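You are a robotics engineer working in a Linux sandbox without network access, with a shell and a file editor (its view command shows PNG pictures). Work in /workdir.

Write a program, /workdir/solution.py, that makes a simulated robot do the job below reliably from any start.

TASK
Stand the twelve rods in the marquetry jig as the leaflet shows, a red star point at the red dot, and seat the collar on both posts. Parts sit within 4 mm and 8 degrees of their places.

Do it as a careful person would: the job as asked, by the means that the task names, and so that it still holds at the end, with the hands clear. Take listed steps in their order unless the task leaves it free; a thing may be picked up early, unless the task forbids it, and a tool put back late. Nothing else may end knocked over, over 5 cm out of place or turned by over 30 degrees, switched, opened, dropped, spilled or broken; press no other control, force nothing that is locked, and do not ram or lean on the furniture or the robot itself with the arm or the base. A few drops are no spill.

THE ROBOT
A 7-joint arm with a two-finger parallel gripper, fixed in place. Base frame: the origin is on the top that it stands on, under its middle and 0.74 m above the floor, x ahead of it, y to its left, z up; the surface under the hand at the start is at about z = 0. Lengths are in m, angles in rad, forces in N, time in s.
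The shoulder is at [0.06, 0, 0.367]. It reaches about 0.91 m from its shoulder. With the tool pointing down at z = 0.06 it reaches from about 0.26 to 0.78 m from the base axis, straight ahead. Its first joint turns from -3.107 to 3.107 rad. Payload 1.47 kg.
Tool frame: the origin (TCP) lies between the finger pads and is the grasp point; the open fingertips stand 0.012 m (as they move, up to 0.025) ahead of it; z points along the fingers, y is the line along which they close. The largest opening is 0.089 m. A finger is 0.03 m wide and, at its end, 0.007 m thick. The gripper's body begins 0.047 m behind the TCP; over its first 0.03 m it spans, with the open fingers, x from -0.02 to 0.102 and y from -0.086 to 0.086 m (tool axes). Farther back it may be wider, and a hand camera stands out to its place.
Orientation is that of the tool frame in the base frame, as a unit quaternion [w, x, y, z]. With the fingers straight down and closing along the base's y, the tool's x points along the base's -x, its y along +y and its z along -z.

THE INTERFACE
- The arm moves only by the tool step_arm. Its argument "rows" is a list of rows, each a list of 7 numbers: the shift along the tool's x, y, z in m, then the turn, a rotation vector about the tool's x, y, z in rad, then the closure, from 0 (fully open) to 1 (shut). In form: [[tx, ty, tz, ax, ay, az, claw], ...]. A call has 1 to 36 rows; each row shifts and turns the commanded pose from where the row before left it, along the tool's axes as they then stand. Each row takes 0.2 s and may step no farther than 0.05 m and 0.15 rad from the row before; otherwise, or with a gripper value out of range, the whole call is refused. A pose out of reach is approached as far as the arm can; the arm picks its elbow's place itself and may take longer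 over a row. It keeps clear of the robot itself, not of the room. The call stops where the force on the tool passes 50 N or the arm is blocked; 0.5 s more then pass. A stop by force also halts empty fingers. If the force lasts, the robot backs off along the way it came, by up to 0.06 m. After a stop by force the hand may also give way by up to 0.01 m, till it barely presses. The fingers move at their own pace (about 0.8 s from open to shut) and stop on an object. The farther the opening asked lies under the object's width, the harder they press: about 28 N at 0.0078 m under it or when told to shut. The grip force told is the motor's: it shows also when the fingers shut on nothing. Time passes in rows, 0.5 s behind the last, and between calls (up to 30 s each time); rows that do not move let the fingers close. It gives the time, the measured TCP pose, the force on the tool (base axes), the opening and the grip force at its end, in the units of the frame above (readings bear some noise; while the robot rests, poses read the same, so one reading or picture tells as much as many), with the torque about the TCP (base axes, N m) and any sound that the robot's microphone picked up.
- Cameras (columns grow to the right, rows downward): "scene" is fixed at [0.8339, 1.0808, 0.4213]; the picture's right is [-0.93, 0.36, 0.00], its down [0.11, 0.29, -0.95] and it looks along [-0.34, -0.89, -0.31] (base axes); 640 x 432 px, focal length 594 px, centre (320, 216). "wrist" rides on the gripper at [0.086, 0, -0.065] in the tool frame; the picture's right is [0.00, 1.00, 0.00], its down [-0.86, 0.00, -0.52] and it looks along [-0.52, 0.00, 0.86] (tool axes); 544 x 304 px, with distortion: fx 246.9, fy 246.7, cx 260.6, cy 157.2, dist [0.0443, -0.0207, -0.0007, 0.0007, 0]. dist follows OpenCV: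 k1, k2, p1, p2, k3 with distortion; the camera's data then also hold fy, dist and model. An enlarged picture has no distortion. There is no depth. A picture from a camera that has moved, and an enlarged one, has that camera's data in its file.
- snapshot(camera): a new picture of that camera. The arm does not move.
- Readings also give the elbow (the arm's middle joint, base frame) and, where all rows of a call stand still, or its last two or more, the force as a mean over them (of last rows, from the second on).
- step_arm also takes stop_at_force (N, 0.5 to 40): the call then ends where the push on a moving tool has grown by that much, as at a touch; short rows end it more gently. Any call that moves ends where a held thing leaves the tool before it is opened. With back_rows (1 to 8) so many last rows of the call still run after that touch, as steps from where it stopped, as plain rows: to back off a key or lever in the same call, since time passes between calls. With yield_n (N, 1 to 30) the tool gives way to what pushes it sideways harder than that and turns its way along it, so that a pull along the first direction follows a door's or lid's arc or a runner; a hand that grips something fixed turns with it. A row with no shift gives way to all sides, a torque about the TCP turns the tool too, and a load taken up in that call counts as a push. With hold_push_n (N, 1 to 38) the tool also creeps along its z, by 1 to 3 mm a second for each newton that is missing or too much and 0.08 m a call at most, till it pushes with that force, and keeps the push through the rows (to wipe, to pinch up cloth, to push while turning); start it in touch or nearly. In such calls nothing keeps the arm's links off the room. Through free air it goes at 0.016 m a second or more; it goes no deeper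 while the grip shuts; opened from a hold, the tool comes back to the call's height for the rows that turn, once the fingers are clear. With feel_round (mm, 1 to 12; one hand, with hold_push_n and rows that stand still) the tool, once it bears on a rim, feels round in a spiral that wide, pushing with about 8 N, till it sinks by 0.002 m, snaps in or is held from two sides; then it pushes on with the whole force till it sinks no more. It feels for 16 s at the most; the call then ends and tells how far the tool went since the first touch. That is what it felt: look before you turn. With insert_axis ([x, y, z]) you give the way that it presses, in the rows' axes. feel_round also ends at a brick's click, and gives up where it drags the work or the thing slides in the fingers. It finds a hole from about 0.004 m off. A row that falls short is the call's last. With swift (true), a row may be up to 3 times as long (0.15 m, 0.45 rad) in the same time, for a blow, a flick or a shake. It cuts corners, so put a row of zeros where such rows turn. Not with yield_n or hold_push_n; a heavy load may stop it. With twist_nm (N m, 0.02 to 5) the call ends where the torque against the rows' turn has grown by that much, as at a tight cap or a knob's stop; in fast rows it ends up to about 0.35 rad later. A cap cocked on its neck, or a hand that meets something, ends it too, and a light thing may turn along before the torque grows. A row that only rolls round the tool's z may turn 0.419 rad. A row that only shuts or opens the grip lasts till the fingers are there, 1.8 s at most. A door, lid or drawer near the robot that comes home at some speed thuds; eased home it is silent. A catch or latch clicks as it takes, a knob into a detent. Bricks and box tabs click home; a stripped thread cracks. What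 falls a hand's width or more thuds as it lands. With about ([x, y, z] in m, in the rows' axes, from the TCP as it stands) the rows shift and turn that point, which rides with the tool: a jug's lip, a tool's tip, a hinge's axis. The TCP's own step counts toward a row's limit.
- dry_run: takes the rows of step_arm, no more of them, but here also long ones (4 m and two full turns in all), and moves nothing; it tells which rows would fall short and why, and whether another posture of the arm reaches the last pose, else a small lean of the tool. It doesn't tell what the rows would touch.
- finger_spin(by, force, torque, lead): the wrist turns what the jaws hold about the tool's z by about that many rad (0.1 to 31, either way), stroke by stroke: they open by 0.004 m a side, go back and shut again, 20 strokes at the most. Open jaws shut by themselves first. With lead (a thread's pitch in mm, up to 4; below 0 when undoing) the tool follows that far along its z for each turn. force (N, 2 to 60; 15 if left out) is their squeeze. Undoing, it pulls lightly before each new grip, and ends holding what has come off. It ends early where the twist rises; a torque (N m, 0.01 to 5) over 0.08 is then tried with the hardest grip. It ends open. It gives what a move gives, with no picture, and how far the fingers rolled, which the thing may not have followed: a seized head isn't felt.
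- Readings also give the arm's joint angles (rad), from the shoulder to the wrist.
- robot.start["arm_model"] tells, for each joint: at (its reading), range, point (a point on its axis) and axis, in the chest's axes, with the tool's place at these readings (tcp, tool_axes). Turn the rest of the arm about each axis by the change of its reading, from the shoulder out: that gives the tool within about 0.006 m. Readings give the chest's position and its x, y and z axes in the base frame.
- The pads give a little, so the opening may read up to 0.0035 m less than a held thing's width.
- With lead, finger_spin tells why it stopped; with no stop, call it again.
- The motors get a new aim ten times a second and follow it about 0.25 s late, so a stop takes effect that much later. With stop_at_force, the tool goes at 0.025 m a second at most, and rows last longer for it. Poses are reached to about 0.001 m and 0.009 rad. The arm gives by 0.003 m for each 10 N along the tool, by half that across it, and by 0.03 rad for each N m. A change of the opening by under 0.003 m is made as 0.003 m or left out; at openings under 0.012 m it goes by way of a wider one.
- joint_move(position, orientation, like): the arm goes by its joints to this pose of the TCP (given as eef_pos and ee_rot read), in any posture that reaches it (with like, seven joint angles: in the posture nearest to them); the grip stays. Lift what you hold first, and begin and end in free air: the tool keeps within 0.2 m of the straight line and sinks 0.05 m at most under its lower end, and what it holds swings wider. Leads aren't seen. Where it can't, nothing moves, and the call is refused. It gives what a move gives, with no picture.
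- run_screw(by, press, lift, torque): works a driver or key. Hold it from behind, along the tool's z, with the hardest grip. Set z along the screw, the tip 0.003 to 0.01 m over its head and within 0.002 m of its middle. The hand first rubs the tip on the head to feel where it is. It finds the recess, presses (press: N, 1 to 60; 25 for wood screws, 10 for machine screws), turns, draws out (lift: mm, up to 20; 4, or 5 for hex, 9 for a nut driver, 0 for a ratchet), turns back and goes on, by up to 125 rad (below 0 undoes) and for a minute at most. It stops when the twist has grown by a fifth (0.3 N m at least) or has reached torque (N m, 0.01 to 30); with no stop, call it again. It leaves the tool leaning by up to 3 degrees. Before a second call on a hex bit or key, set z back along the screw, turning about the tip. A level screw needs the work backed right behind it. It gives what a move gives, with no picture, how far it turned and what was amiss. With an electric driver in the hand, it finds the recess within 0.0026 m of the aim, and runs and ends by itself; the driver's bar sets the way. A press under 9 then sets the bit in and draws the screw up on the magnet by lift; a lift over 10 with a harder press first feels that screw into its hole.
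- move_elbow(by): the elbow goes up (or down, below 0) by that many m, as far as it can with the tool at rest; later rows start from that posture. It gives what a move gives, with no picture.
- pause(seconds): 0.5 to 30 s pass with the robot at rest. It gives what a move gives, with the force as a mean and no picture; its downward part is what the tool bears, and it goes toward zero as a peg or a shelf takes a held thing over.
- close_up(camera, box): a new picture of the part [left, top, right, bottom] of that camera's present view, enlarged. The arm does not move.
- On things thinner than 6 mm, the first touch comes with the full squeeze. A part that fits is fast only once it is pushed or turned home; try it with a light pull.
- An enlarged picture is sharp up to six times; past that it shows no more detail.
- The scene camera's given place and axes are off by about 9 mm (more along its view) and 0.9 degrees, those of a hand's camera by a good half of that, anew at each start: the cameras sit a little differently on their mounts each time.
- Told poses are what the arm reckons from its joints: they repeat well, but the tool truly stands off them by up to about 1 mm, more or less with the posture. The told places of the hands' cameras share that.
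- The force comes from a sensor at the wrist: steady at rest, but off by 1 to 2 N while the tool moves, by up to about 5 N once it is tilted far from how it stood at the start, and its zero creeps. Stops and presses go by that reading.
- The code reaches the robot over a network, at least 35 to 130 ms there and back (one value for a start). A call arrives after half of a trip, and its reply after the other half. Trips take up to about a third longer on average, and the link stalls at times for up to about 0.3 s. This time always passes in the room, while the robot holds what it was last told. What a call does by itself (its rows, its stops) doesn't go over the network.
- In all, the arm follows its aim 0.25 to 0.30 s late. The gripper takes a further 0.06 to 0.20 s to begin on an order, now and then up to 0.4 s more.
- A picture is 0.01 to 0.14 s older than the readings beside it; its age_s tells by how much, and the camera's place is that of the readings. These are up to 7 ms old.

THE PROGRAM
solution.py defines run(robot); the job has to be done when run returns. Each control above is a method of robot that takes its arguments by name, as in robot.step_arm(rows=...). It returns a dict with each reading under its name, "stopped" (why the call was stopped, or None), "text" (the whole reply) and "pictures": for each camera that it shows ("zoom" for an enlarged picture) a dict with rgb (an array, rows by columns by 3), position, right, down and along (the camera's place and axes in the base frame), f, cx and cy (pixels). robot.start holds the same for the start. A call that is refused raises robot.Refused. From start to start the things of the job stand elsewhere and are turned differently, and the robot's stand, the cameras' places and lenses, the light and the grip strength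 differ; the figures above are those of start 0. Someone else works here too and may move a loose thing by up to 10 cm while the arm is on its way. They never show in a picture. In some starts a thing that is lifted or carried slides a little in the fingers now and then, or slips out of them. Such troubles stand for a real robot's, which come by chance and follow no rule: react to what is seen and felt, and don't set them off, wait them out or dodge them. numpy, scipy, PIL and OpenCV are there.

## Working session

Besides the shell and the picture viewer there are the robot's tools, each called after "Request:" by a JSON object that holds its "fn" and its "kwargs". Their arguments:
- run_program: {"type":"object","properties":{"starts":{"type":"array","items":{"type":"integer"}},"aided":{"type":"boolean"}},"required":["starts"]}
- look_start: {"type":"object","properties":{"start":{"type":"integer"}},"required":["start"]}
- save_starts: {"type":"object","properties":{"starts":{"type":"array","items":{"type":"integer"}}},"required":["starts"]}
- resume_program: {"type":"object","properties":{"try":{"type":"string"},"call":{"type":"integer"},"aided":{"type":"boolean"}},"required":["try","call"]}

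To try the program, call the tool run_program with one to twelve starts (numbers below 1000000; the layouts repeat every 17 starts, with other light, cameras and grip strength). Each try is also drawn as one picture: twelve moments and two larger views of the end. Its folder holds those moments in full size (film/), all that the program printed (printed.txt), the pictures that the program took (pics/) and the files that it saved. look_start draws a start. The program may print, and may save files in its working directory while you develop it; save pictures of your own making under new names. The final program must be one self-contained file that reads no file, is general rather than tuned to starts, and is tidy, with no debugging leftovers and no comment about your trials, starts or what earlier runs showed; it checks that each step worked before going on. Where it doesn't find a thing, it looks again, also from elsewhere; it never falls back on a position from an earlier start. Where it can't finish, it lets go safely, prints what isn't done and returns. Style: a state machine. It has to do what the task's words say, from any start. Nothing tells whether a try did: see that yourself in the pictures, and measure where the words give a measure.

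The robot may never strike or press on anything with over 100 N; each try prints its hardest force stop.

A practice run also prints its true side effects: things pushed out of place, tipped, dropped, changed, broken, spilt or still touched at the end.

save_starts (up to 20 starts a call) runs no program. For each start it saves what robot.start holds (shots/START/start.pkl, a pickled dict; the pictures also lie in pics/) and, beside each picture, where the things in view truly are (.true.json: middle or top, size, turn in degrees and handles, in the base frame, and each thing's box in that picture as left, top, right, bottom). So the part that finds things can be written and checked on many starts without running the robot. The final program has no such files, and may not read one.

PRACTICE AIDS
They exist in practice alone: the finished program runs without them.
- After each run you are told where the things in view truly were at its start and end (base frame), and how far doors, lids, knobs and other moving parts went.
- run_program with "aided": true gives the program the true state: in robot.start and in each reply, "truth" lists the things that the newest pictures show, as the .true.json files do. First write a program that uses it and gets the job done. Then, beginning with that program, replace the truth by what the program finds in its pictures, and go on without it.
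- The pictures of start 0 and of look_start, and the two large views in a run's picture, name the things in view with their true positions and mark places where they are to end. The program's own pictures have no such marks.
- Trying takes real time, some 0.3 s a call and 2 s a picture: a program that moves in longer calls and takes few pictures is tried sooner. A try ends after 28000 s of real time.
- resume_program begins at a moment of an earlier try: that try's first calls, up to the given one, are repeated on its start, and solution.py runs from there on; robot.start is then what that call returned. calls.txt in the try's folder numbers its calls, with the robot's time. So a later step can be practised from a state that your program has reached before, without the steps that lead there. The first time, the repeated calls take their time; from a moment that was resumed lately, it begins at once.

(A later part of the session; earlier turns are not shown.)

```bash
cd /workdir && cat src/70_bench.py src/65_grips.py
```

```text
# ---------------------------------------------------------------- the bench

LATTICE = 28 * MM


def rod_slot(colour, degrees):
    """Brown rods lie across the hexagon's corners; red and yellow ones are the star's points."""
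    radius, turn = (1.5 * LATTICE, 90) if colour == BROWN else (LATTICE * np.sqrt(3) / 2, 0)
    return colour, flat(*radius * heading(degrees * DEG)[:2], (degrees + turn) * DEG, JIG_FLOOR + ROD_LENGTH / 2)


# The leaflet's steps in their order. The jig's x runs through the posts and its y toward the red dot.
SLOTS = ([rod_slot(BROWN, degrees) for degrees in (300, 240, 180, 0, 60, 120)]
         + [rod_slot(RED, degrees) for degrees in (90, 210, 330)]
         + [rod_slot(YELLOW, degrees) for degrees in (30, 150, 270)]
         + [(BLACK, frame((0, 0, COLLAR_SEAT)))])
COLLAR_SLOT = len(SLOTS) - 1
ROD_TOP = patch(0.7 * RHOMBUS, 25)
PROUD = 4.2 * MM


class Bench:
    """What is known of the table and the things on it."""

    def __init__(self, kinematics, mat, jig, leaflet):
        self.kinematics, self.mat = kinematics, mat
        self.jig, self.leaflet = Part(JIG, GREY, jig), Part(LEAFLET, GREY, leaflet)
        self.stand = Part(STAND, BLACK, np.eye(4))
        self.loose, self.seated, self.shunned = [], {}, []
        self.spots = None

    def things(self, without=None):
        parts = [self.jig, self.leaflet, self.stand, *self.loose, *self.seated.values()]
        return [part for part in parts if part is not without]

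    def screens(self, without=None):
        return [part for part in self.things(without) if part is not self.jig]

    def surroundings(self, without=None):
        return Surroundings(self.kinematics, self.things(without), self.mat, self.shunned)

    def next_slot(self):
        return next((slot for slot in range(len(SLOTS)) if slot not in self.seated), None)

    def missing(self, colour):
        known = sum(part.colour == colour for part in [*self.loose, *self.seated.values()])
        return sum(wanted == colour for wanted, _ in SLOTS) - known

    def complete(self):
        return len(self.loose) + len(self.seated) == len(SLOTS)

    def home(self, slot):
        return self.jig.pose @ SLOTS[slot][1]

    def at_home(self, slot, rise=0.0):
        return Part(COLLAR if slot == COLLAR_SLOT else ROD, SLOTS[slot][0], raised(self.home(slot), rise))

    def free_places(self, part, count, away_from=None):
        """Roomy, easily reached places on the mat, those near the part first."""
        spots = self.spots[::5, ::5].reshape(-1, 3)
        spots = spots[inside(self.mat, spots) > 0.14]
        points = self.surroundings(part).points
        room = cKDTree(points[:, :2]).query(spots[:, :2])[0]
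        costs = (np.linalg.norm(spots - part.pose[:3, 3], axis=1)
                 + 8 * np.maximum(0, (0.1 if part.shape is ROD else 0.16) - room)
                 + 10 * np.maximum(0, np.abs(self.kinematics.radius(spots) - 0.47) - 0.1))
        if away_from is not None:
            costs += 5 * np.maximum(0, 0.3 - np.linalg.norm(spots - away_from.pose[:3, 3], axis=1))
        places = []
        for spot in spots[np.argsort(costs)]:
            if all(np.linalg.norm(spot - place) > 0.08 for place in places):
                places.append(spot)
            if len(places) == count:
                break
        return places

    # -- keeping up with the pictures

    def map_spots(self, views):
        """Mark where rods may be: on the mat, and away from anything too big to be a rod."""
        cell = 4 * MM
        self.spots = table_grid(self.jig.pose[:2, 3], 0.7, cell)
        wooden = [view.rate({BROWN: 1, RED: 1, YELLOW: 1, GREEN: -1}) for view in views]
        wooden = np.uint8(evidence(views, wooden, self.spots + (0, 0, 0.015)) > 0.3)
        wooden = cv2.morphologyEx(wooden * (inside(self.mat, self.spots) > 0), cv2.MORPH_OPEN, disc(0.03 / cell))
        self.spots[(cv2.dilate(wooden, disc(0.06 / cell)) > 0) | (inside(self.mat, self.spots) < 0.015)] = np.nan

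    def anchor(self, view, held=()):
        """Set a picture's pose right by the jig in it; give the correction that told poses need there."""
        spread = np.array([1.5 * MM, 1.5 * MM, 0.4 * MM, 0.002, 0.002, 0.006])
        seen, support = measure([view], JIG, self.jig.pose, spread, (3, 2, 1, 0.7), [*self.screens(), *held])
        correction = self.jig.pose @ inverse(seen) if support > 0.5 else np.eye(4)
        view.told, view.tool = correction @ view.told, correction @ view.tool
        return correction

    def review(self, views):
        """Bring the loose parts up to date with new pictures."""
        for part in [part for part in self.loose if part.shape is ROD]:
            values = [rod_values(view, part.colour, self.screens(part)) for view in views]
            if on_mat(part) and share_seen(views, values, part.pose) > 0.7:
                guesses = nudged(part.pose, np.outer((0,) if upright(part) else (0, 1), (0, 0, 0, 0, 0, np.pi)))
                part.pose, _ = climb(outline_score(views, values), guesses,
                                     LEVEL * (3 * MM, 3 * MM, 0, 0, 0, 10 * DEG), rounds=8)
                if rod_merit(views, values, part.pose) < FAIR_MERIT:
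                    self.loose.remove(part)
        for colour in (YELLOW, RED, BROWN):
            if self.missing(colour) > 0:
                self.loose += find_rods(views, colour, self.spots, self.screens())[:self.missing(colour)]
        if self.missing(BLACK) > 0:
            self.loose += find_collar(views, self.jig.pose[:2, 3])

    def seek_strays(self, views, place):
        for colour in (YELLOW, RED, BROWN):
            if self.missing(colour) > 0:
                self.loose += find_stray(views, colour, place, self.screens())

    def confirm(self, views, slot):
        """The part that the pictures show in a slot, if perhaps not all the way down; or None."""
        part, screens = self.at_home(slot), self.things(self.seated.get(slot))
        heights, tilts = np.arange(21) * MM, np.arange(-8, 9, 2) * DEG if part.shape is COLLAR else 0
        guesses = variants(part.pose, part.pose, (0, 0, heights, tilts, tilts, 0)) if len(views) > 1 else part.pose[None]
        guess = guesses[edge_scores(views, part.shape, guesses, screens).argmax()]
        spread = np.array([1.5 * MM, 1.5 * MM, 0.7 * MM, 0.5 * DEG, 0.5 * DEG, 2.5 * DEG])
        pose, support = measure(views, part.shape, guess, spread, (2.5, 1.5, 1, 0.7), screens)
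        share = 1
        if part.shape is ROD:
            labels = [view.sample(view.labels, carry(pose, ROD_TOP), UNSEEN) for view in views]
            share = min((np.mean(seen[seen != UNSEEN] == part.colour) for seen in labels if np.any(seen != UNSEEN)), default=0)
        self.note("confirm", slot, part, pose, support, share)
        if (support < 0.4 or share < 0.6 or apart(pose, part.pose) > 4 * MM
                or np.linalg.norm(turn_of(inverse(part.pose) @ pose)) > 12 * DEG):
            return None
        rise = np.max((carry(pose, part.shape.corners) - carry(part.pose, part.shape.corners))[:, 2])
        return Part(part.shape, part.colour, pose) if rise > PROUD else part

    def note(self, *things):
        pass

    def proud(self):
        """The slots whose parts have not gone all the way down."""
        return [slot for slot, part in self.seated.items() if not np.allclose(part.pose, self.home(slot))]

    def audit(self, views):
        """Bring the jig's contents up to date with pictures from several sides."""
        self.seated = {slot: part for slot in self.seated if (part := self.confirm(views, slot))}
        self.loose = [part for part in self.loose if on_mat(part)]
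        for slot, (colour, _) in enumerate(SLOTS):
            if slot not in self.seated and self.missing(colour) > 0 and (part := self.confirm(views, slot)):
                self.seated[slot] = part
        self.seek_strays(views, self.jig.pose[:2, 3])

# ---------------------------------------------------------------- grips

GRIP_DEPTH = 12 * MM
RELEASE_PLAY = 5 * MM


@dataclass
class Grip:
    """Ways to hold a part across one width: tool poses in the part's frame, each with a cost."""
    width: float
    opening: float
    grasps: np.ndarray
    costs: np.ndarray


def grasp(across, along, tip, width):
    """The tool pose that closes along `across` and points along `along`, its fingertips at `tip`."""
    pose = frame(tip - tip_ahead(width) * along)
    pose[:3, :3] = np.column_stack([np.cross(across, along), across, along])
    return pose


def make_grip(width, play, rated_grasps):
    grasps, costs = zip(*rated_grasps)
    return Grip(width, width + play, np.array(grasps), np.array(costs))


def top_grip(play):
    """Two faces near either end of a rod, the fingers along it."""
    return make_grip(ROD_WIDTH, play, [
        (turn @ grasp(across, -UP, (ROD_LENGTH / 2 - GRIP_DEPTH) * UP + shift * np.cross(across, UP), ROD_WIDTH),
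         abs(shift) * 30) for turn in ROD_TURNS for across in (heading(60 * DEG), heading(120 * DEG))
        for shift in (-3 * MM, 0, 3 * MM)])


def side_grip(width, play, angles, cost):
    """Two opposite faces or edges of a rod, the fingers at any slant to it."""
    rated = []
    core = np.mgrid[-6:6:7j, -24:24:25j].reshape(2, -1).T * MM
    for angle, slant, height, bite in product(angles, range(0, 360, 15), (-12, 0, 12), (-13, -9, -5, 0, 8)):
        across = heading(angle * DEG)
        sideways = np.cross(across, UP)
        along = np.sin(slant * DEG) * sideways - np.cos(slant * DEG) * UP
        pose = grasp(across, along, height * MM * UP + bite * MM * along, width)
        x, _, z = carry(inverse(pose), core @ [sideways, UP]).T
        under_pad = np.mean((np.abs(x) < 15 * MM) & (z < tip_ahead(width)) & (z > 0))
        if under_pad > 0.06 and z.min() > -25 * MM:
            rated.append((pose, cost + max(0, 1 - under_pad / 0.4)))
    return make_grip(width, play, rated)


def lying_grip():
    """The slanted faces of a rod that lies on the mat, the pads going in as deep as the mat lets them."""
    rated = []
    for angle, side, end, slant, height in product((60, 120, 240, 300), (-1, 1), (-1, 1), (20, 30, 40), (-8, 0, 6)):
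        across = heading(angle * DEG)
        inward, downward = side * np.cross(across, UP), end * UP
        along = np.cos(slant * DEG) * inward + np.sin(slant * DEG) * downward
        tip = height * MM * downward - (0.5 * MM + 15 * MM * np.sin(slant * DEG)) * inward
        rated.append((grasp(across, along, tip, ROD_WIDTH), slant / 25 - height / 40))
    return make_grip(ROD_WIDTH, 7 * MM, rated)


def end_grip():
    """The two end faces of a rod."""
    return make_grip(ROD_LENGTH, 14 * MM, [
        (grasp(np.array([0, 0, side]), heading(angle * DEG), bite * MM * heading(angle * DEG), ROD_LENGTH), -bite / 30)
        for side, angle, bite in product((-1.0, 1.0), range(0, 360, 15), (-2, 3, 8))])


def tab_grip():
    """The sides of either of the collar's tabs."""
    rated = []
    for turn, side, slant in product(COLLAR_TURNS, (-1.0, 1.0), np.array([-30, -15, 0, 15, 30]) * DEG):
        along = np.array([np.sin(slant), 0, -np.cos(slant)])
        tip = np.array([TAB_PLACE, 0, 2 * MM + 15 * MM * abs(np.sin(slant))])
        rated.append((turn @ grasp(np.array([0, side, 0]), along, tip, TAB_WIDTH), abs(slant) + 0.3 * (side < 0)))
    return make_grip(TAB_WIDTH, 14 * MM, rated)


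def ring_grip():
    """The inside and the outside of one of the collar's six sides."""
    rated = []
    for angle, side, slant in product(range(30, 360, 60), (-1, 1), np.array([-30, -15, 0, 15, 30]) * DEG):
        outward = heading(angle * DEG)
        along = np.sin(slant) * np.cross(outward, UP) - np.cos(slant) * UP
        tip = 53.5 * MM * outward + (2 * MM + 15 * MM * abs(np.sin(slant))) * UP
        rated.append((grasp(side * outward, along, tip, RING_WIDTH), 1 + abs(slant)))
    return make_grip(RING_WIDTH, 14 * MM, rated)


TOP_GRIPS = [top_grip(16 * MM), top_grip(8 * MM)]
SIDE_GRIPS = [side_grip(ROD_WIDTH, 16 * MM, (60, 120, 240, 300), 0), side_grip(45.8 * MM, 16 * MM, (0, 180), 0.7),
              side_grip(27.3 * MM, 14 * MM, (90, 270), 1.2), side_grip(ROD_WIDTH, 7 * MM, (60, 120, 240, 300), 0.8)]
LYING_GRIP, END_GRIP, TAB_GRIP, RING_GRIP = lying_grip(), end_grip(), tab_grip(), ring_grip()


@dataclass
class Move:
    """A part taken with a grasp and brought to a goal: a slot of the jig, or (no slot) a place on the mat.

    Where the fingers have no room beside the goal, the part is let go `lift` above it.
    """
    part: Part
    grip: Grip
    slot: int
    grasp: np.ndarray
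    goal: np.ndarray
    lift: float
    effort: float

    @property
    def pick(self):
        return self.part.pose @ self.grasp

    @property
    def release(self):
        return raised(self.goal @ self.grasp, self.lift)


def best_delivery(surroundings, part, grip, slot, grasps, costs, goals):
    """The least awkward move with any of the grasps to any of the goals, or None."""
    gap, options = grip.width + RELEASE_PLAY, []
    for (chosen, cost), goal in product(zip(grasps, costs), goals):
        if np.isfinite(lean_effort(goal @ chosen)):
            options.append(Move(part, grip, slot, chosen, goal, 0.0, cost))
            lift = ROD_TOPS + 1.5 * MM - lowest(goal @ chosen, boxes_of(gap))
            if slot is not None and part.shape is ROD and 0 < lift < 0.022:
                options.append(Move(part, grip, slot, chosen, goal, lift, cost + 2.5))
    if options:
        efforts = surroundings.efforts(np.array([move.release for move in options]), gap,
                                       4 * MM if slot is None else 0.7 * MM)
        for move, effort in zip(options, efforts):
            move.effort += effort
    return easiest(options)


def easiest(moves):
    return min((move for move in moves if move and np.isfinite(move.effort)), key=lambda move: move.effort, default=None)


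def best_move(surroundings, part, grip, slot, goals):
    """The least awkward way to take a part with that grip and bring it to one of the goals, or None."""
    def guess(poses):
        boxes = boxes_of(grip.opening)
        clear = (lowest(poses, boxes) > 1 * MM) & (lowest(poses, boxes[2:]) > 4 * MM)
        return np.where(clear, lean_effort(poses), np.inf)

    picks, load = part.pose @ grip.grasps, carry(part.pose, part.shape.skin)
    guesses = grip.costs + guess(picks)
    at_goal = np.full(len(picks), np.inf)
    at_goal[np.isfinite(guesses)] = guess(goals[:, None] @ grip.grasps[np.isfinite(guesses)]).min(0)
    order = np.argsort(guesses + at_goal)[:np.isfinite(at_goal).sum()]
    for first in range(0, len(order), 48):
        batch = order[first:first + 48]
        costs = grip.costs[batch] + surroundings.efforts(picks[batch], grip.opening, 2 * MM, load)
        kept = np.argsort(costs + at_goal[batch])[:min(np.isfinite(costs).sum(), 4 if slot is None else 12)]
        move = best_delivery(surroundings, part, grip, slot, grip.grasps[batch[kept]], costs[kept], goals)
        if move:
            return move
    return None
```

```bash
cd /workdir && cat src/10_base.py src/20_shapes.py src/30_arm.py
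```

```text
"""Assemble the marquetry block: twelve rhombic rods into the jig, then the collar.

The hand camera is calibrated on the jig, every part is found by fitting its known
shape to the pictures, and a state machine picks, places and checks one part at a time.
"""
from dataclasses import dataclass
from functools import cached_property
from itertools import islice, product

import cv2
import numpy as np
from scipy.ndimage import map_coordinates, uniform_filter
from scipy.spatial import ConvexHull, cKDTree
from scipy.spatial.distance import cdist
from scipy.spatial.transform import Rotation

MM = 1e-3
DEG = np.pi / 180
UP = np.array([0, 0, 1.0])


class Trouble(Exception):
    """A step did not go as planned."""


# ---------------------------------------------------------------- frames

def frame(position=(0, 0, 0), turn=(0, 0, 0)):
    """A 4x4 pose from a position and a rotation vector; stacks of them give a stack of poses."""
    position, turn = np.broadcast_arrays(np.array(position, float), np.array(turn, float))
    pose = np.tile(np.eye(4), (*turn.shape[:-1], 1, 1))
    pose[..., :3, :3] = Rotation.from_rotvec(turn.reshape(-1, 3).copy()).as_matrix().reshape(*turn.shape, 3)
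    pose[..., :3, 3] = position
    return pose


def flat(x, y, yaw=0.0, z=0.0):
    return frame((x, y, z), (0, 0, yaw))


def raised(pose, by):
    return frame(np.multiply.outer(by, UP)) @ pose


def inverse(pose):
    return np.linalg.inv(pose)


def nudged(pose, change):
    """The pose shifted and turned about its own origin, both in its parent's axes."""
    result = frame(turn=change[..., 3:]) @ pose
    result[..., :3, 3] = pose[..., :3, 3] + change[..., :3]
    return result


def variants(pose, axes, steps):
    """The pose shifted and turned along the axes by every combination of six lists of steps."""
    changes = np.array(list(product(*map(np.atleast_1d, steps))), float)
    return axes @ frame(changes[:, :3], changes[:, 3:]) @ inverse(axes) @ pose


def carry(pose, points):
    """Points of a frame in its parent's axes; a stack of poses gives a stack of point sets."""
    return points @ np.swapaxes(pose[..., :3, :3], -1, -2) + pose[..., None, :3, 3]


def turn_of(pose):
    return Rotation.from_matrix(pose[..., :3, :3]).as_rotvec()


def yaw_of(pose):
    return np.arctan2(pose[1, 0], pose[0, 0])


def tilt_of(pose):
    """The angle between the frame's z and the vertical, whichever way up it is."""
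    return np.arccos(min(1.0, abs(pose[2, 2])))


def wrap(angle, period=2 * np.pi):
    return (angle + period / 2) % period - period / 2


def heading(angle):
    return np.array([np.cos(angle), np.sin(angle), 0.0])


def apart(a, b):
    """The level distance between two poses."""
    return np.linalg.norm(a[:2, 3] - b[:2, 3])


def blend(a, b, share):
    """The pose that lies a share of the straight way from a to b."""
    pose = a @ frame(turn=share * turn_of(inverse(a) @ b))
    pose[:3, 3] = a[:3, 3] + share * (b[:3, 3] - a[:3, 3])
    return pose


def hand_down(position, yaw, pitch=0.0):
    """A tool pose with the fingers down and the camera toward yaw; pitch swings the fingers that way."""
    return frame(position, (0, 0, yaw)) @ frame(turn=(np.pi, 0, 0)) @ frame(turn=(0, pitch, 0))

# ---------------------------------------------------------------- shapes

class Shape:
    """A body made of convex blocks, with points on the edges that show in a picture."""

    def __init__(self, blocks, lines=(), spacing=4 * MM, margin=0.0):
        self.blocks = [np.array(block, float) for block in blocks]
        self.corners = np.vstack(self.blocks)
        self.lines = lines
        self.spacing, self.margin = spacing, margin

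    @cached_property
    def planes(self):
        return [np.unique(ConvexHull(block).equations.round(6), axis=0) for block in self.blocks]

    @cached_property
    def edges(self):
        """Points along the lines, and the same points moved a little farther along them."""
        points, ahead = [], []
        for start, end in self.lines:
            length = np.linalg.norm(end - start)
            count = int(np.clip(length / self.spacing, 1, 14))
            points.append(start + np.outer((np.arange(count) + 1) / (count + 1), end - start))
            ahead.append(points[-1] + 0.1 * MM * (end - start) / length)
        return np.vstack(points), np.vstack(ahead)

    @cached_property
    def skin(self):
        """Points all over the surface."""
        points = [self.corners]
        for block in self.blocks:
            for a, b, c in block[ConvexHull(block).simplices]:
                count = int(np.linalg.norm([b - a, c - b, a - c], axis=1).max() / self.spacing) + 1
                u, v = np.tril_indices(count + 1)
                points.append(a + np.outer(u / count, b - a) + np.outer(v / count, c - b))
        points = np.vstack(points)
        return points[np.unique(np.round(points / self.spacing), axis=0, return_index=True)[1]]

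    def hides(self, points, eye, margin):
        """Which points the body, grown by the margin, hides from the eye (all in its own frame)."""
        hidden = np.zeros(len(points), bool)
        for planes in self.planes:
            room = margin - planes[:, 3] - points @ planes[:, :3].T
            rate = (eye - points) @ planes[:, :3].T + 1e-12
            enter = np.where(rate < 0, room / rate, 0).max(1)
            leave = np.where(rate > 0, room / rate, 1).min(1)
            hidden |= enter < leave
        return hidden


def level(outline, z):
    """An outline given in mm, laid at a height given in mm."""
    return np.c_[outline, np.full(len(outline), z)] * MM


def prism(outline, low, high):
    return np.vstack([level(outline, low), level(outline, high)])


def loop(outline, z):
    points = level(outline, z)
    return list(zip(points, np.roll(points, -1, 0)))


def circle(x, y, radius, count=12):
    angles = np.arange(count) * 2 * np.pi / count
    return np.c_[x + radius * np.cos(angles), y + radius * np.sin(angles)]


def hexagon(apothem):
    return circle(0, 0, apothem / np.cos(30 * DEG), 6)


def oblong(left, right, near, far):
    return np.array([[left, near], [right, near], [right, far], [left, far]], float)


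def wall(inner, outer, low, high):
    inside, outside = hexagon(inner), hexagon(outer)
    return [prism(np.array([inside[k - 1], inside[k], outside[k], outside[k - 1]]), low, high) for k in range(6)]


ROD_WIDTH, ROD_LENGTH = 23.66 * MM, 50 * MM
JIG_FLOOR, ROD_TOPS, COLLAR_SEAT = 12 * MM, 62 * MM, 38 * MM
TAB_WIDTH, TAB_PLACE, RING_WIDTH = 24 * MM, 85 * MM, 8.9 * MM
RHOMBUS = np.array([[22.9, -0.45], [22.9, 0.45], [0, 13.65], [-22.9, 0.45], [-22.9, -0.45], [0, -13.65]])
PLATE = oblong(-104.5, 104.5, -74.7, 74.7)
TABS = [oblong(64, 99.7, -12, 12), oblong(-99.7, -64, -12, 12)]
DOTS = np.array([[0, 57.2, 28.1], [0, 69.45, 12.4]])

ROD = Shape(
    [prism(RHOMBUS, -23.8, 23.8)],
    [line for z in (-23.8, 23.8) for line in loop(RHOMBUS, z) if np.linalg.norm(line[1] - line[0]) > 5 * MM]
    + list(zip(level(RHOMBUS, -23.8), level(RHOMBUS, 23.8))),
    spacing=3 * MM)
JIG = Shape(
    [prism(PLATE, 0, 11), *wall(48.75, 63.7, 12, 26), *wall(50.4, 63.7, 26, 28)]
    + [prism(circle(x, 0, radius), 12, top) for x in (-84, 84) for radius, top in ((8, 38), (4, 55))],
    loop(PLATE, 11) + loop(hexagon(48.75), 12) + loop(hexagon(48.75), 26) + loop(hexagon(63.7), 28)
    + [line for x in (-84, 84) for line in loop(circle(x, 0, 8.25), 38)]
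    + [line for x in (-91.8, 91.8) for y in (-62, 62) for line in loop(circle(x, y, 3.2, 8), 12.3)]
    + [line for x, y, z in DOTS for line in loop(circle(x, y, 5.05), z)])
COLLAR = Shape(
    wall(49, 57.9, 3, 13) + wall(52, 57.9, 0, 3) + [prism(tab, 0, 12.5) for tab in TABS],
    loop(hexagon(49), 13) + loop(hexagon(49), 3) + loop(hexagon(57.9), 13) + loop(hexagon(57.9), 0)
    + [line for tab in TABS for z in (0, 12.5) for line in loop(tab, z)])
LEAFLET = Shape(
    [np.array([[x, y, z] for x in (-0.21, 0.21) for y, z in ((-0.096, 0), (0.096, 0), (0.052, 0.265))])],
    spacing=12 * MM, margin=10 * MM)
STAND = Shape(
    [prism(oblong(-138, 138, -135, 215), 70, 100), prism(circle(0, 0, 128), 0, 70),
     prism(circle(-100, 170, 28), 100, 900), prism(circle(60, 0, 68), 100, 400)],
    spacing=12 * MM, margin=6 * MM)

ROD_TURNS = frame(turn=np.pi * np.array([[0, 0, 0], [0, 0, 1], [1, 0, 0], [0, 1, 0]]))
COLLAR_TURNS = ROD_TURNS[:2]


def tip_ahead(gap):
    """How far the fingertips stand ahead of the TCP."""
    return np.interp(gap / MM, [0, 24, 31, 44, 62, 89], [24.4, 25.2, 25.2, 23.8, 20.8, 12.5]) * MM


def hand_boxes(gap):
    """The hand's half on the tool's +y side, as boxes (x, x, y, y, z, z in mm)."""
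    pad, tip = gap / 2 / MM, tip_ahead(gap) / MM
    return np.array([
        [-15, 15, pad, pad + 7, tip - 11, tip],
        [-15, 15, pad, pad + 14, tip - 45, tip - 11],
        [-18, 18, pad, pad + 32, tip - 60, tip - 40],
        [-20, 20, 0, min(pad + 50, 87), -95, tip - 58],
        [-38, 38, 0, 52, -170, -47],
        [0, 108, 0, 48, -90, -47],
        [-57, 0, 0, 35, -127, -80]])


def fingers(gap):
    """The part of the hand that its camera sees."""
    pad, tip = gap / 2 / MM, tip_ahead(gap) / MM
    return Shape([np.vstack([level(oblong(-15, 15, side * pad, side * (pad + thickness)), tip - back)
                             for thickness, back in ((8, 0), (15, 11), (20, 55))]) for side in (-1, 1)])



# ---------------------------------------------------------------- the arm

FULL_GAP = 0.089
STRETCHED = 0.55


def tool_pose(reading):
    w, x, y, z = reading["ee_rot"]
    return frame(reading["eef_pos"], Rotation.from_quat([x, y, z, w]).as_rotvec())


class Kinematics:
    """Forward and inverse kinematics, for many postures at once."""

    def __init__(self, start):
        model = start["arm_model"]
        axes, origin = np.array(start["chest axes"]).T, np.array(start["chest position"])
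        self.zero = np.array(model["at"])
        self.low, self.high = np.array(model["range"]).T
        self.points = np.array(model["point"]) @ axes.T + origin
        self.axes = np.array(model["axis"]) @ axes.T
        self.axes /= np.linalg.norm(self.axes, axis=1, keepdims=True)
        self.tool = np.eye(4)
        self.tool[:3, :3] = Rotation.from_matrix(axes @ np.array(model["tool_axes"]).T).as_matrix()
        self.tool[:3, 3] = axes @ model["tcp"] + origin
        self.shoulder = self.points[0]
        self.cross = np.array([np.cross(np.eye(3), axis) for axis in self.axes])

    def forward(self, postures):
        """Tool poses, and a point on each joint's axis with that axis."""
        angles = np.atleast_2d(postures) - self.zero
        pose = np.tile(np.eye(4), (len(angles), 1, 1))
        points, axes = [], []
        for point, axis, cross, angle in zip(self.points, self.axes, self.cross, angles.T):
            points.append(pose[:, :3, :3] @ point + pose[:, :3, 3])
            axes.append(pose[:, :3, :3] @ axis)
            step = np.tile(np.eye(4), (len(angles), 1, 1))
            step[:, :3, :3] += (np.sin(angle)[:, None, None] * cross
                                + (1 - np.cos(angle))[:, None, None] * (cross @ cross))
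            step[:, :3, 3] = point - step[:, :3, :3] @ point
            pose = pose @ step
        return pose @ self.tool, np.stack(points, 1), np.stack(axes, 1)

    def azimuth(self, position):
        offset = position[..., :2] - self.shoulder[:2]
        return np.arctan2(offset[..., 1], offset[..., 0])

    def radius(self, position):
        return np.linalg.norm(position[..., :2] - self.shoulder[:2], axis=-1)

    def solve(self, poses, seeds=None):
        """Elbow-up postures for the poses, and which of them are within reach."""
        poses = np.reshape(poses, (-1, 4, 4))
        if seeds is None:
            azimuth = self.azimuth(poses[:, :3, 3] - 0.2 * poses[:, :3, 2])
            q = np.tile([0, 0.3, 0, 2.0, 0, np.pi - 2.3, 0], (len(poses), 1))
            q[:, 0] = azimuth
            q[:, 6] = wrap(azimuth - np.arctan2(poses[:, 1, 1], poses[:, 0, 1]) - np.pi / 2)
        else:
            q = np.broadcast_to(seeds, (len(poses), 7)).copy()
        for step in range(45):
            tool, points, axes = self.forward(q)
            miss = np.c_[poses[:, :3, 3] - tool[:, :3, 3],
                         0.3 * turn_of(poses[:, :3, :3] @ np.swapaxes(tool[:, :3, :3], 1, 2))]
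            slope = np.concatenate([np.cross(axes, tool[:, None, :3, 3] - points), 0.3 * axes], 2)
            upright = np.array([0, 0, 1, 0, 0.15, 0, 0]) * (2e-3 if step < 30 else 0)
            normal = slope @ np.swapaxes(slope, 1, 2) + np.diag(upright + (1e-3 if step < 30 else 1e-4))
            change = np.linalg.solve(normal, slope @ miss[..., None] - (upright * q)[..., None])[..., 0]
            q = q + change / np.maximum(1, np.abs(change).max(1, keepdims=True) / 0.4)
            if seeds is None:
                q[:, 6] = wrap(q[:, 6])
            q[:, 3] = np.maximum(q[:, 3], STRETCHED)
        reached = np.linalg.norm(miss, axis=1) < 0.5 * MM
        return q, reached & np.all((q > self.low + 0.08) & (q < self.high - 0.08), axis=1)


class Arm:
    """The robot's controls, with the commanded pose and the newest readings kept at hand."""

    def __init__(self, robot):
        self.robot = robot
        self.kinematics = Kinematics(robot.start)
        self.reading = robot.start
        self.aim = self.pose
        self.closure = 0.0

    @property
    def pose(self):
        return tool_pose(self.reading)

    @property
    def posture(self):
        return np.array(self.reading["joint angles"])

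    @property
    def gap(self):
        return self.reading["finger_gap"]

    @property
    def force(self):
        return np.array(self.reading["contact_force"])

    def _take(self, reading, aim):
        self.reading = reading
        short = np.linalg.norm(self.pose[:3, 3] - aim[:3, 3]) > 4 * MM
        self.aim = self.pose if reading["stopped"] else aim
        return not (reading["stopped"] or short)

    def slide(self, pose, step=0.02, force=None):
        """Move the tool straight to a pose; tell whether it got there."""
        start = self.aim
        count = int(np.ceil(max(np.linalg.norm(pose[:3, 3] - start[:3, 3]) / step,
                                np.linalg.norm(turn_of(inverse(start) @ pose)) / 0.1, 1)))
        path = [blend(start, pose, i / count) for i in range(count + 1)]
        guard = {} if force is None else {"stop_at_force": force}
        for first in range(0, count, 36):
            part = path[first:first + 37]
            moves = [inverse(a) @ b for a, b in zip(part, part[1:])]
            rows = [[*move[:3, 3].tolist(), *turn_of(move).tolist(), self.closure] for move in moves]
            if not self._take(self.robot.step_arm(rows=rows, **guard), part[-1]):
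                return False
        return True

    def swing(self, pose, posture):
        """Move by the joints to a pose, in the given posture; tell whether the robot took the move on."""
        x, y, z, w = Rotation.from_matrix(pose[:3, :3]).as_quat().tolist()
        try:
            reading = self.robot.joint_move(position=pose[:3, 3].tolist(), orientation=[w, x, y, z],
                                            like=posture.tolist())
        except self.robot.Refused:
            return False
        if not self._take(reading, pose):
            raise Trouble(reading["stopped"] or "the arm fell short")
        return True

    def set_gap(self, gap):
        self.closure = float(np.clip(1 - gap / FULL_GAP, 0, 1))
        self._take(self.robot.step_arm(rows=[[0, 0, 0, 0, 0, 0, self.closure]]), self.aim)
```

```bash
cd /workdir && cat src/55_rods.py src/60_planner.py
```

```text
# ---------------------------------------------------------------- finding the parts

@dataclass(eq=False)
class Part:
    shape: Shape
    colour: int
    pose: np.ndarray


ROD_CORNERS = prism(np.array([[23.3, 0], [0, 13.6], [-23.3, 0], [0, -13.6]]), -24.4, 24.4)
ROD_RIBS = np.array([(a, b) for k in range(4) for a, b in ((k, (k + 1) % 4), (4 + k, 4 + (k + 1) % 4), (k, 4 + k))])
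UPRIGHT = frame((0, 0, ROD_LENGTH / 2))
LYING = frame((0, 0, ROD_WIDTH / 2), (0, np.pi / 2, 0)) @ flat(0, 0, 120 * DEG)
STANDING, RECLINING = UPRIGHT @ ROD_TURNS[::2], LYING @ ROD_TURNS
LEVEL = np.array([1, 1, 0, 0, 0, 1])
FAIR_MERIT = 0.35


def upright(part):
    return tilt_of(part.pose) < 5 * DEG


def on_mat(part):
    """Whether a part stands or lies flat on the mat."""
    return np.sort(carry(part.pose, part.shape.corners)[:, 2])[3] < 2 * MM


class Outline:
    """Sums of a picture's values over a rod's outline, as areas at the rod's distance."""

    def __init__(self, view, values):
        self.view = view
        self.running = np.pad(np.cumsum(np.nan_to_num(values), axis=1), ((0, 0), (1, 0)))

    def sums(self, poses, size=1.0, bands=14):
        pixels = self.view.project(carry(poses, ROD_CORNERS * size))
        start, end = pixels[:, None, ROD_RIBS[:, 0]], pixels[:, None, ROD_RIBS[:, 1]]
        top, height = pixels[..., 1].min(1), np.ptp(pixels[..., 1], axis=1)
        rows = top[:, None] + height[:, None] * (np.arange(bands) + 0.5) / bands
        share = (rows[..., None] - start[..., 1]) / (end[..., 1] - start[..., 1] + 1e-9)
        columns, crossed = start[..., 0] + share * (end[..., 0] - start[..., 0]), np.abs(share - 0.5) <= 0.5
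        ends = [np.where(crossed, columns, 1e6).min(2), np.where(crossed, columns, -1e6).max(2)]
        left, right = (map_coordinates(self.running, [rows, np.clip(edge + 0.5, 0, self.view.size[0])], order=1)
                       for edge in ends)
        depth = carry(inverse(self.view.pose), poses[:, :3, 3])[:, 2]
        return (right - left).mean(1) * height * (depth / self.view.focal) ** 2


def climb(score, poses, spread, rounds=14):
    """Improve each of the poses by random steps that get ever smaller; give the best one and its score."""
    random = np.random.default_rng(0)
    for done in np.linspace(0, 1, rounds):
        steps = random.standard_normal((len(poses), max(20, 120 // len(poses)), 6)) * spread * 0.04 ** done
        steps[:, 0] = 0
        trials = nudged(poses[:, None], steps)
        scores = score(trials.reshape(-1, 4, 4)).reshape(len(poses), -1)
        order = np.argsort(-scores.max(1))[:len(poses) if done < 0.25 else max(1, int(0.75 * len(poses)))]
        poses = trials[order, scores.argmax(1)[order]]
    return poses[0], scores.max()


def rod_values(view, colour, others):
    """What each pixel says for a rod of that colour being there, the other things being accounted for."""
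    values = view.rate({colour: 1, GREEN: -1}, rest=-0.25)
    for part in others:
        values[view.cover(part.shape, part.pose, 1 * MM + part.shape.margin / 2) & (view.labels != GREEN)] = np.nan
    return values


def outline_score(views, values):
    outlines = [Outline(view, image) for view, image in zip(views, values)]
    return lambda poses: sum(outline.sums(poses) for outline in outlines)


def rod_merit(views, values, pose):
    """About 1 where a rod stands out in the pictures at that pose, and 0 or less where it does not."""
    merits, green, area = [], 0, 1e-9
    for view, image in zip(views, values):
        own, whole = Outline(view, image > 0), Outline(view, np.isfinite(image))
        (filled,), (seen,) = own.sums(pose[None]), whole.sums(pose[None])
        around = (own.sums(pose[None], 1.5)[0] - filled) / max(whole.sums(pose[None], 1.5)[0] - seen, 1e-9)
        merits.append(filled / max(seen, 8e-4) - around)
        green, area = green + Outline(view, image == -1).sums(pose[None])[0], area + seen
    return max(merits) - 2 * green / area


def share_seen(views, values, pose):
    """The largest share of a rod's outline that any of the pictures shows."""
    shares = [0]
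    for view, image in zip(views, values):
        if view.holds(view.project(carry(pose, ROD_CORNERS))).all():
            seen, whole = (Outline(view, mask).sums(pose[None])[0] for mask in (np.isfinite(image), np.ones_like(image)))
            shares.append(seen / whole)
    return max(shares)


def find_rods(views, colour, spots, others):
    """The rods of one colour that stand or lie at the spots (a grid, NaN where ruled out), the best seen first."""
    found, open_spots = [], np.isfinite(spots[..., 2])
    spots = np.nan_to_num(spots)
    values = [rod_values(view, colour, others) for view in views]
    for _ in range(24):
        plan = sum(evidence(views, values, spots + (0, 0, z)) for z in (6 * MM, 18 * MM)) / 2
        plan = cv2.blur(plan, (3, 3)) * open_spots
        if plan.max() < 0.35:
            break
        seed = spots.reshape(-1, 3)[plan.argmax()]
        open_spots = open_spots & (np.linalg.norm(spots - seed, axis=-1) > 15 * MM)
        near = [k for k, view in enumerate(views) if view.holds(view.project(seed[None]), -40)[0]] or [0]
        near_views, near_values = [views[k] for k in near], [values[k] for k in near]
        score = outline_score(near_views, near_values)
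        fits = [climb(score, np.array([flat(*seed[:2], yaw * DEG) @ stance for yaw in range(0, turn, 30)]),
                      LEVEL * (12 * MM, 12 * MM, 0, 0, 0, 20 * DEG)) for stance, turn in ((UPRIGHT, 180), (LYING, 360))]
        pose = fits[int(fits[1][1] > 1.04 * fits[0][1])][0]
        merit = rod_merit(near_views, near_values, pose)
        if merit > FAIR_MERIT and share_seen(near_views, near_values, pose) > 0.6:
            found.append((merit, Part(ROD, colour, pose)))
            values = [rod_values(view, colour, others + [rod for _, rod in found]) for view in views]
    return [rod for _, rod in sorted(found, key=lambda entry: -entry[0])]


def find_stray(views, colour, middle, others):
    """In a list, a rod that leans or lies on something near a place; the pictures have to be from several sides."""
    values = [rod_values(view, colour, others) for view in views]
    for view, image in zip(views, values):
        alike = [view.cover(part.shape, part.pose, 2 * MM) for part in others if part.colour in (colour, GREY)]
        image[(view.labels == colour) & ~np.any(alike, axis=0)] = 1
    spots = np.array([table_grid(middle, 0.16, 5 * MM, z) for z in np.arange(10, 90, 5) * MM])
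    plan = uniform_filter(evidence(views, values, spots), 3)
    if plan.max() < 0.3:
        return []
    score, fits = outline_score(views, values), []
    starts = frame(spots.reshape(-1, 3)[plan.argmax()], Rotation.random(96, random_state=0).as_rotvec())
    for group in starts.reshape(12, -1, 4, 4):
        pose, _ = climb(score, group, np.repeat([8 * MM, 25 * DEG], 3), rounds=20)
        fits.append(measure(views, ROD, pose, np.repeat([1.5 * MM, 4 * DEG], 3), (2.5, 1.5, 1, 0.7), others))
    pose, support = max(fits, key=lambda fit: fit[1] * score(fit[0][None])[0])
    return [Part(ROD, colour, pose)] if support > 0.45 and rod_merit(views, values, pose) > FAIR_MERIT else []


def find_collar(views, middle):
    """The collar in a list, if it lies on the mat in view."""
    pose, score = search_table(views, COLLAR_MARKS, middle, 0.65, 4 * MM, np.arange(0, 180, 5) * DEG)
    if score < 0.5:
        return []
    pose, _ = search_table(views, COLLAR_MARKS, pose[:2, 3], 0.008, 1 * MM, yaw_of(pose) + np.arange(-5, 6) * DEG)
    return [Part(COLLAR, BLACK, pose)]


# ---------------------------------------------------------------- planning

ENTRY = 0.10
CARRY = 0.085
OVERHANG = 0.26
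SWEEP = np.array([0.7, 0.7, 0.5, 0.5, 0.3, 0.3, 0.12])


def pad_axes(pose):
    """Axes at the tool: y along its closing line and z as steeply up as the plane of the pads allows."""
    across = pose[..., :3, 1]
    up = UP - across * across[..., 2:]
    up /= np.linalg.norm(up, axis=-1, keepdims=True) + 1e-9
    axes = pose.copy()
    axes[..., :3, :3] = np.stack([np.cross(across, up), across, up], axis=-1)
    return axes


def way_out(pose, height):
    """The pose drawn up by a height in the plane of the pads, and also backward where the stand overhangs."""
    overhung = np.linalg.norm(pose[..., :2, 3], axis=-1, keepdims=True) < OVERHANG
    way = pad_axes(pose)[..., :3, 2] - 3 * overhung * pose[..., :3, 2]
    return frame(way / np.maximum(way[..., 2:], 0.5) * height) @ pose


def box_distance(points, box):
    return np.sqrt(sum(np.maximum(np.maximum(box[2 * k] - points[..., k], points[..., k] - box[2 * k + 1]), 0) ** 2
                       for k in range(3)))


class Surroundings:
    """What the hand and the arm have to keep clear of: points, each with a margin, and walls round the mat.

    Tool poses at which something went wrong are shunned.
    """

    def __init__(self, kinematics, parts, sides=(), shunned=()):
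        self.kinematics, self.sides, self.shunned = kinematics, sides, shunned
        self.points = np.vstack([carry(part.pose, part.shape.skin) for part in parts])
        self.margins = np.concatenate([np.full(len(part.shape.skin), part.shape.margin) for part in parts])
        self.tall = self.points[:, 2] > 0.09

    @cached_property
    def tree(self):
        return cKDTree(self.points)

    def hand_room(self, pose, boxes):
        """The hand's least distance from any thing, up to 5 cm."""
        local = (self.points - pose[:3, 3]) @ pose[:3, :3]
        local[:, 1] = np.abs(local[:, 1])
        near = np.all((local > boxes[:, 0::2].min(0) - 0.06) & (local < boxes[:, 1::2].max(0) + 0.06), axis=1)
        local, margins = local[near], self.margins[near]
        return min([np.min(box_distance(local, box) - margins, initial=0.05) for box in boxes]
                   + [lowest(pose, boxes, np.array([-x, -y, 0])) - offset for x, y, offset in self.sides])

    def arm_room(self, posture):
        """The least distance of the forearm and the wrist from any thing."""
        tool, joints, _ = self.kinematics.forward(posture)
        elbow, wrist, flange = joints[0, 3], joints[0, 5], carry(tool[0], np.array([[0, 0, -0.16]]))[0]
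        middles = np.vstack([np.linspace(elbow, wrist, 6), np.linspace(wrist, joints[0, 6], 3),
                             np.linspace(joints[0, 6], flange, 3)])
        radii = np.r_[np.linspace(0.09, 0.065, 6), [0.06] * 3, [0.05] * 3]
        rooms = [cdist(middles, self.points[self.tall]) - radii[:, None] - self.margins[self.tall], middles[:, 2] - radii]
        if len(self.sides):
            rooms.append(inside(self.sides, middles[3:]) - radii[3:])
        return min(room.min() for room in rooms)

    def load_room(self, points):
        distances, nearest = self.tree.query(points)
        return np.min(distances - self.margins[nearest])

    def room(self, posture, boxes):
        pose = self.kinematics.forward(posture)[0][0]
        return min(self.hand_room(pose, boxes), lowest(pose, boxes), self.arm_room(posture))

    def efforts(self, poses, gap, least, load=None):
        """How awkward it is to work at each tool pose: infinite where the hand cannot get in with that least room.

        The points of a load have to come free on the way out.
        """
        boxes, efforts = boxes_of(gap), np.full(len(poses), np.inf)
        postures, workable = self.kinematics.solve(poses)
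        entries, enterable = self.kinematics.solve(way_out(poses, ENTRY), postures)
        for k in np.flatnonzero(workable & enterable & (lowest(poses, boxes) > 1 * MM)):
            room = min(self.hand_room(poses[k], boxes), lowest(poses[k], boxes[2:]))
            if room <= least or min(self.arm_room(postures[k]), self.arm_room(entries[k])) < 5 * MM:
                continue
            way = [way_out(poses[k], height) for height in (0.012, 0.025, 0.04, 0.065, ENTRY)]
            room = min(room, *(self.hand_room(pose, boxes) for pose in way))
            if room > least and (load is None or all(
                    self.load_room(load + (pose - poses[k])[:3, 3]) > -0.5 * MM for pose in way)):
                efforts[k] = lean_effort(poses[k]) + 2 * max(0, 1 - (room - least) / 0.012) ** 2
        return efforts + self.dread(poses)

    def dread(self, poses):
        """An added effort for each shunned pose that a tool pose is much like."""
        return sum(2.0 * (np.linalg.norm(poses[:, :3, 3] - pose[:3, 3], axis=1) < 15 * MM)
                   * (np.linalg.norm(turn_of(inverse(pose) @ poses), axis=1) < 20 * DEG) for pose in self.shunned)


def lean_effort(poses):
    return np.where(poses[..., 2, 2] < -0.2, 2 * (1 + poses[..., 2, 2]), np.inf)


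def lowest(poses, boxes, up=UP):
    """The height of the hand's lowest corner."""
    local = (up @ poses[..., :3, :3])[..., None, :]
    heights = (np.minimum(local[..., 0] * boxes[:, 0], local[..., 0] * boxes[:, 1]) - np.abs(local[..., 1]) * boxes[:, 3]
               + np.minimum(local[..., 2] * boxes[:, 4], local[..., 2] * boxes[:, 5]))
    return poses[..., :3, 3] @ up + heights.min(-1)


def boxes_of(gap, load=None):
    """The hand's boxes in m, with one more around the points of a load."""
    boxes = hand_boxes(gap) * MM
    if load is None:
        return boxes
    low, high = load.min(0), load.max(0)
    return np.vstack([boxes, [low[0], high[0], 0, max(high[1], -low[1]), low[2], high[2]]])


class Pilot:
    """Takes the hand from place to place on checked ways."""

    def __init__(self, arm):
        self.arm, self.kinematics = arm, arm.kinematics

    def has_room(self, pose, surroundings):
        (posture,), (reachable,) = self.kinematics.solve(pose)
        return reachable and surroundings.room(posture, boxes_of(self.arm.gap)) > 0.03

    def high_posture(self, azimuth, roll, height):
        spot = self.kinematics.shoulder * (1, 1, 0) + 0.42 * heading(azimuth) + (0, 0, height)
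        posture = self.kinematics.solve(hand_down(spot, azimuth))[0][0]
        return np.r_[posture[:6], roll]

    def hops(self, start, goal, longest):
        """Postures from start to goal, so spaced that the tool goes no farther than that between two of them."""
        places = self.kinematics.forward(np.linspace(start, goal, 20))[0][:, :3, 3]
        return np.linspace(start, goal, 2 + int(np.linalg.norm(np.diff(places, axis=0), axis=1).sum() / longest))

    def routes(self, start, goal, longest):
        """Ways as lists of postures: the low ones first."""
        line = self.hops(start, goal, longest)
        poses = self.kinematics.forward(line)[0]
        poses[:, 2, 3] = np.linspace(poses[0, 2, 3], poses[-1, 2, 3], len(line))
        for rise in (0, 0.04, 0.1):
            postures, reached = self.kinematics.solve(raised(poses, rise), line)
            if reached[1:-1].all():
                yield [start, *postures[1:-1], goal] if rise == 0 else [start, *postures[reached], goal]
        for height in (0.22, 0.30, 0.42):
            first, middle, last = (self.high_posture(q[0], q[6], height) for q in (start, (start + goal) / 2, goal))
            for turns in ([middle], [first], [last], [first, last]):
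                yield [start] + [q for a, b in zip([start] + turns, turns + [goal]) for q in self.hops(a, b, longest)[1:]]

    def free_routes(self, goal, surroundings, load):
        boxes, start = boxes_of(self.arm.gap, load), self.arm.posture
        least = min(0.02, surroundings.room(start, boxes), surroundings.room(goal, boxes))
        wanted = min(0.7 * least, least - 2 * MM)
        for route in self.routes(start, goal, 0.3 if load is None else 0.16):
            way = np.vstack([np.linspace(a, b, 2 + int(np.max(np.abs(b - a) * SWEEP) / 0.02))[1:]
                             for a, b in zip(route, route[1:])])
            if all(surroundings.room(posture, boxes) >= wanted for posture in way[:-1]):
                yield route[1:]

    def travel(self, pose, surroundings, load=None):
        (goal,), (reachable,) = self.kinematics.solve(pose)
        if not reachable:
            raise Trouble("a pose is out of reach")
        for refusals in range(5):
            route = next(islice(self.free_routes(goal, surroundings, load), refusals, None), None)
            if route is None:
                break
            if all(map(self.arm.swing, [*self.kinematics.forward(np.array(route))[0][:-1], pose], route)):
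                return
        raise Trouble("there is no free way for the arm")
```

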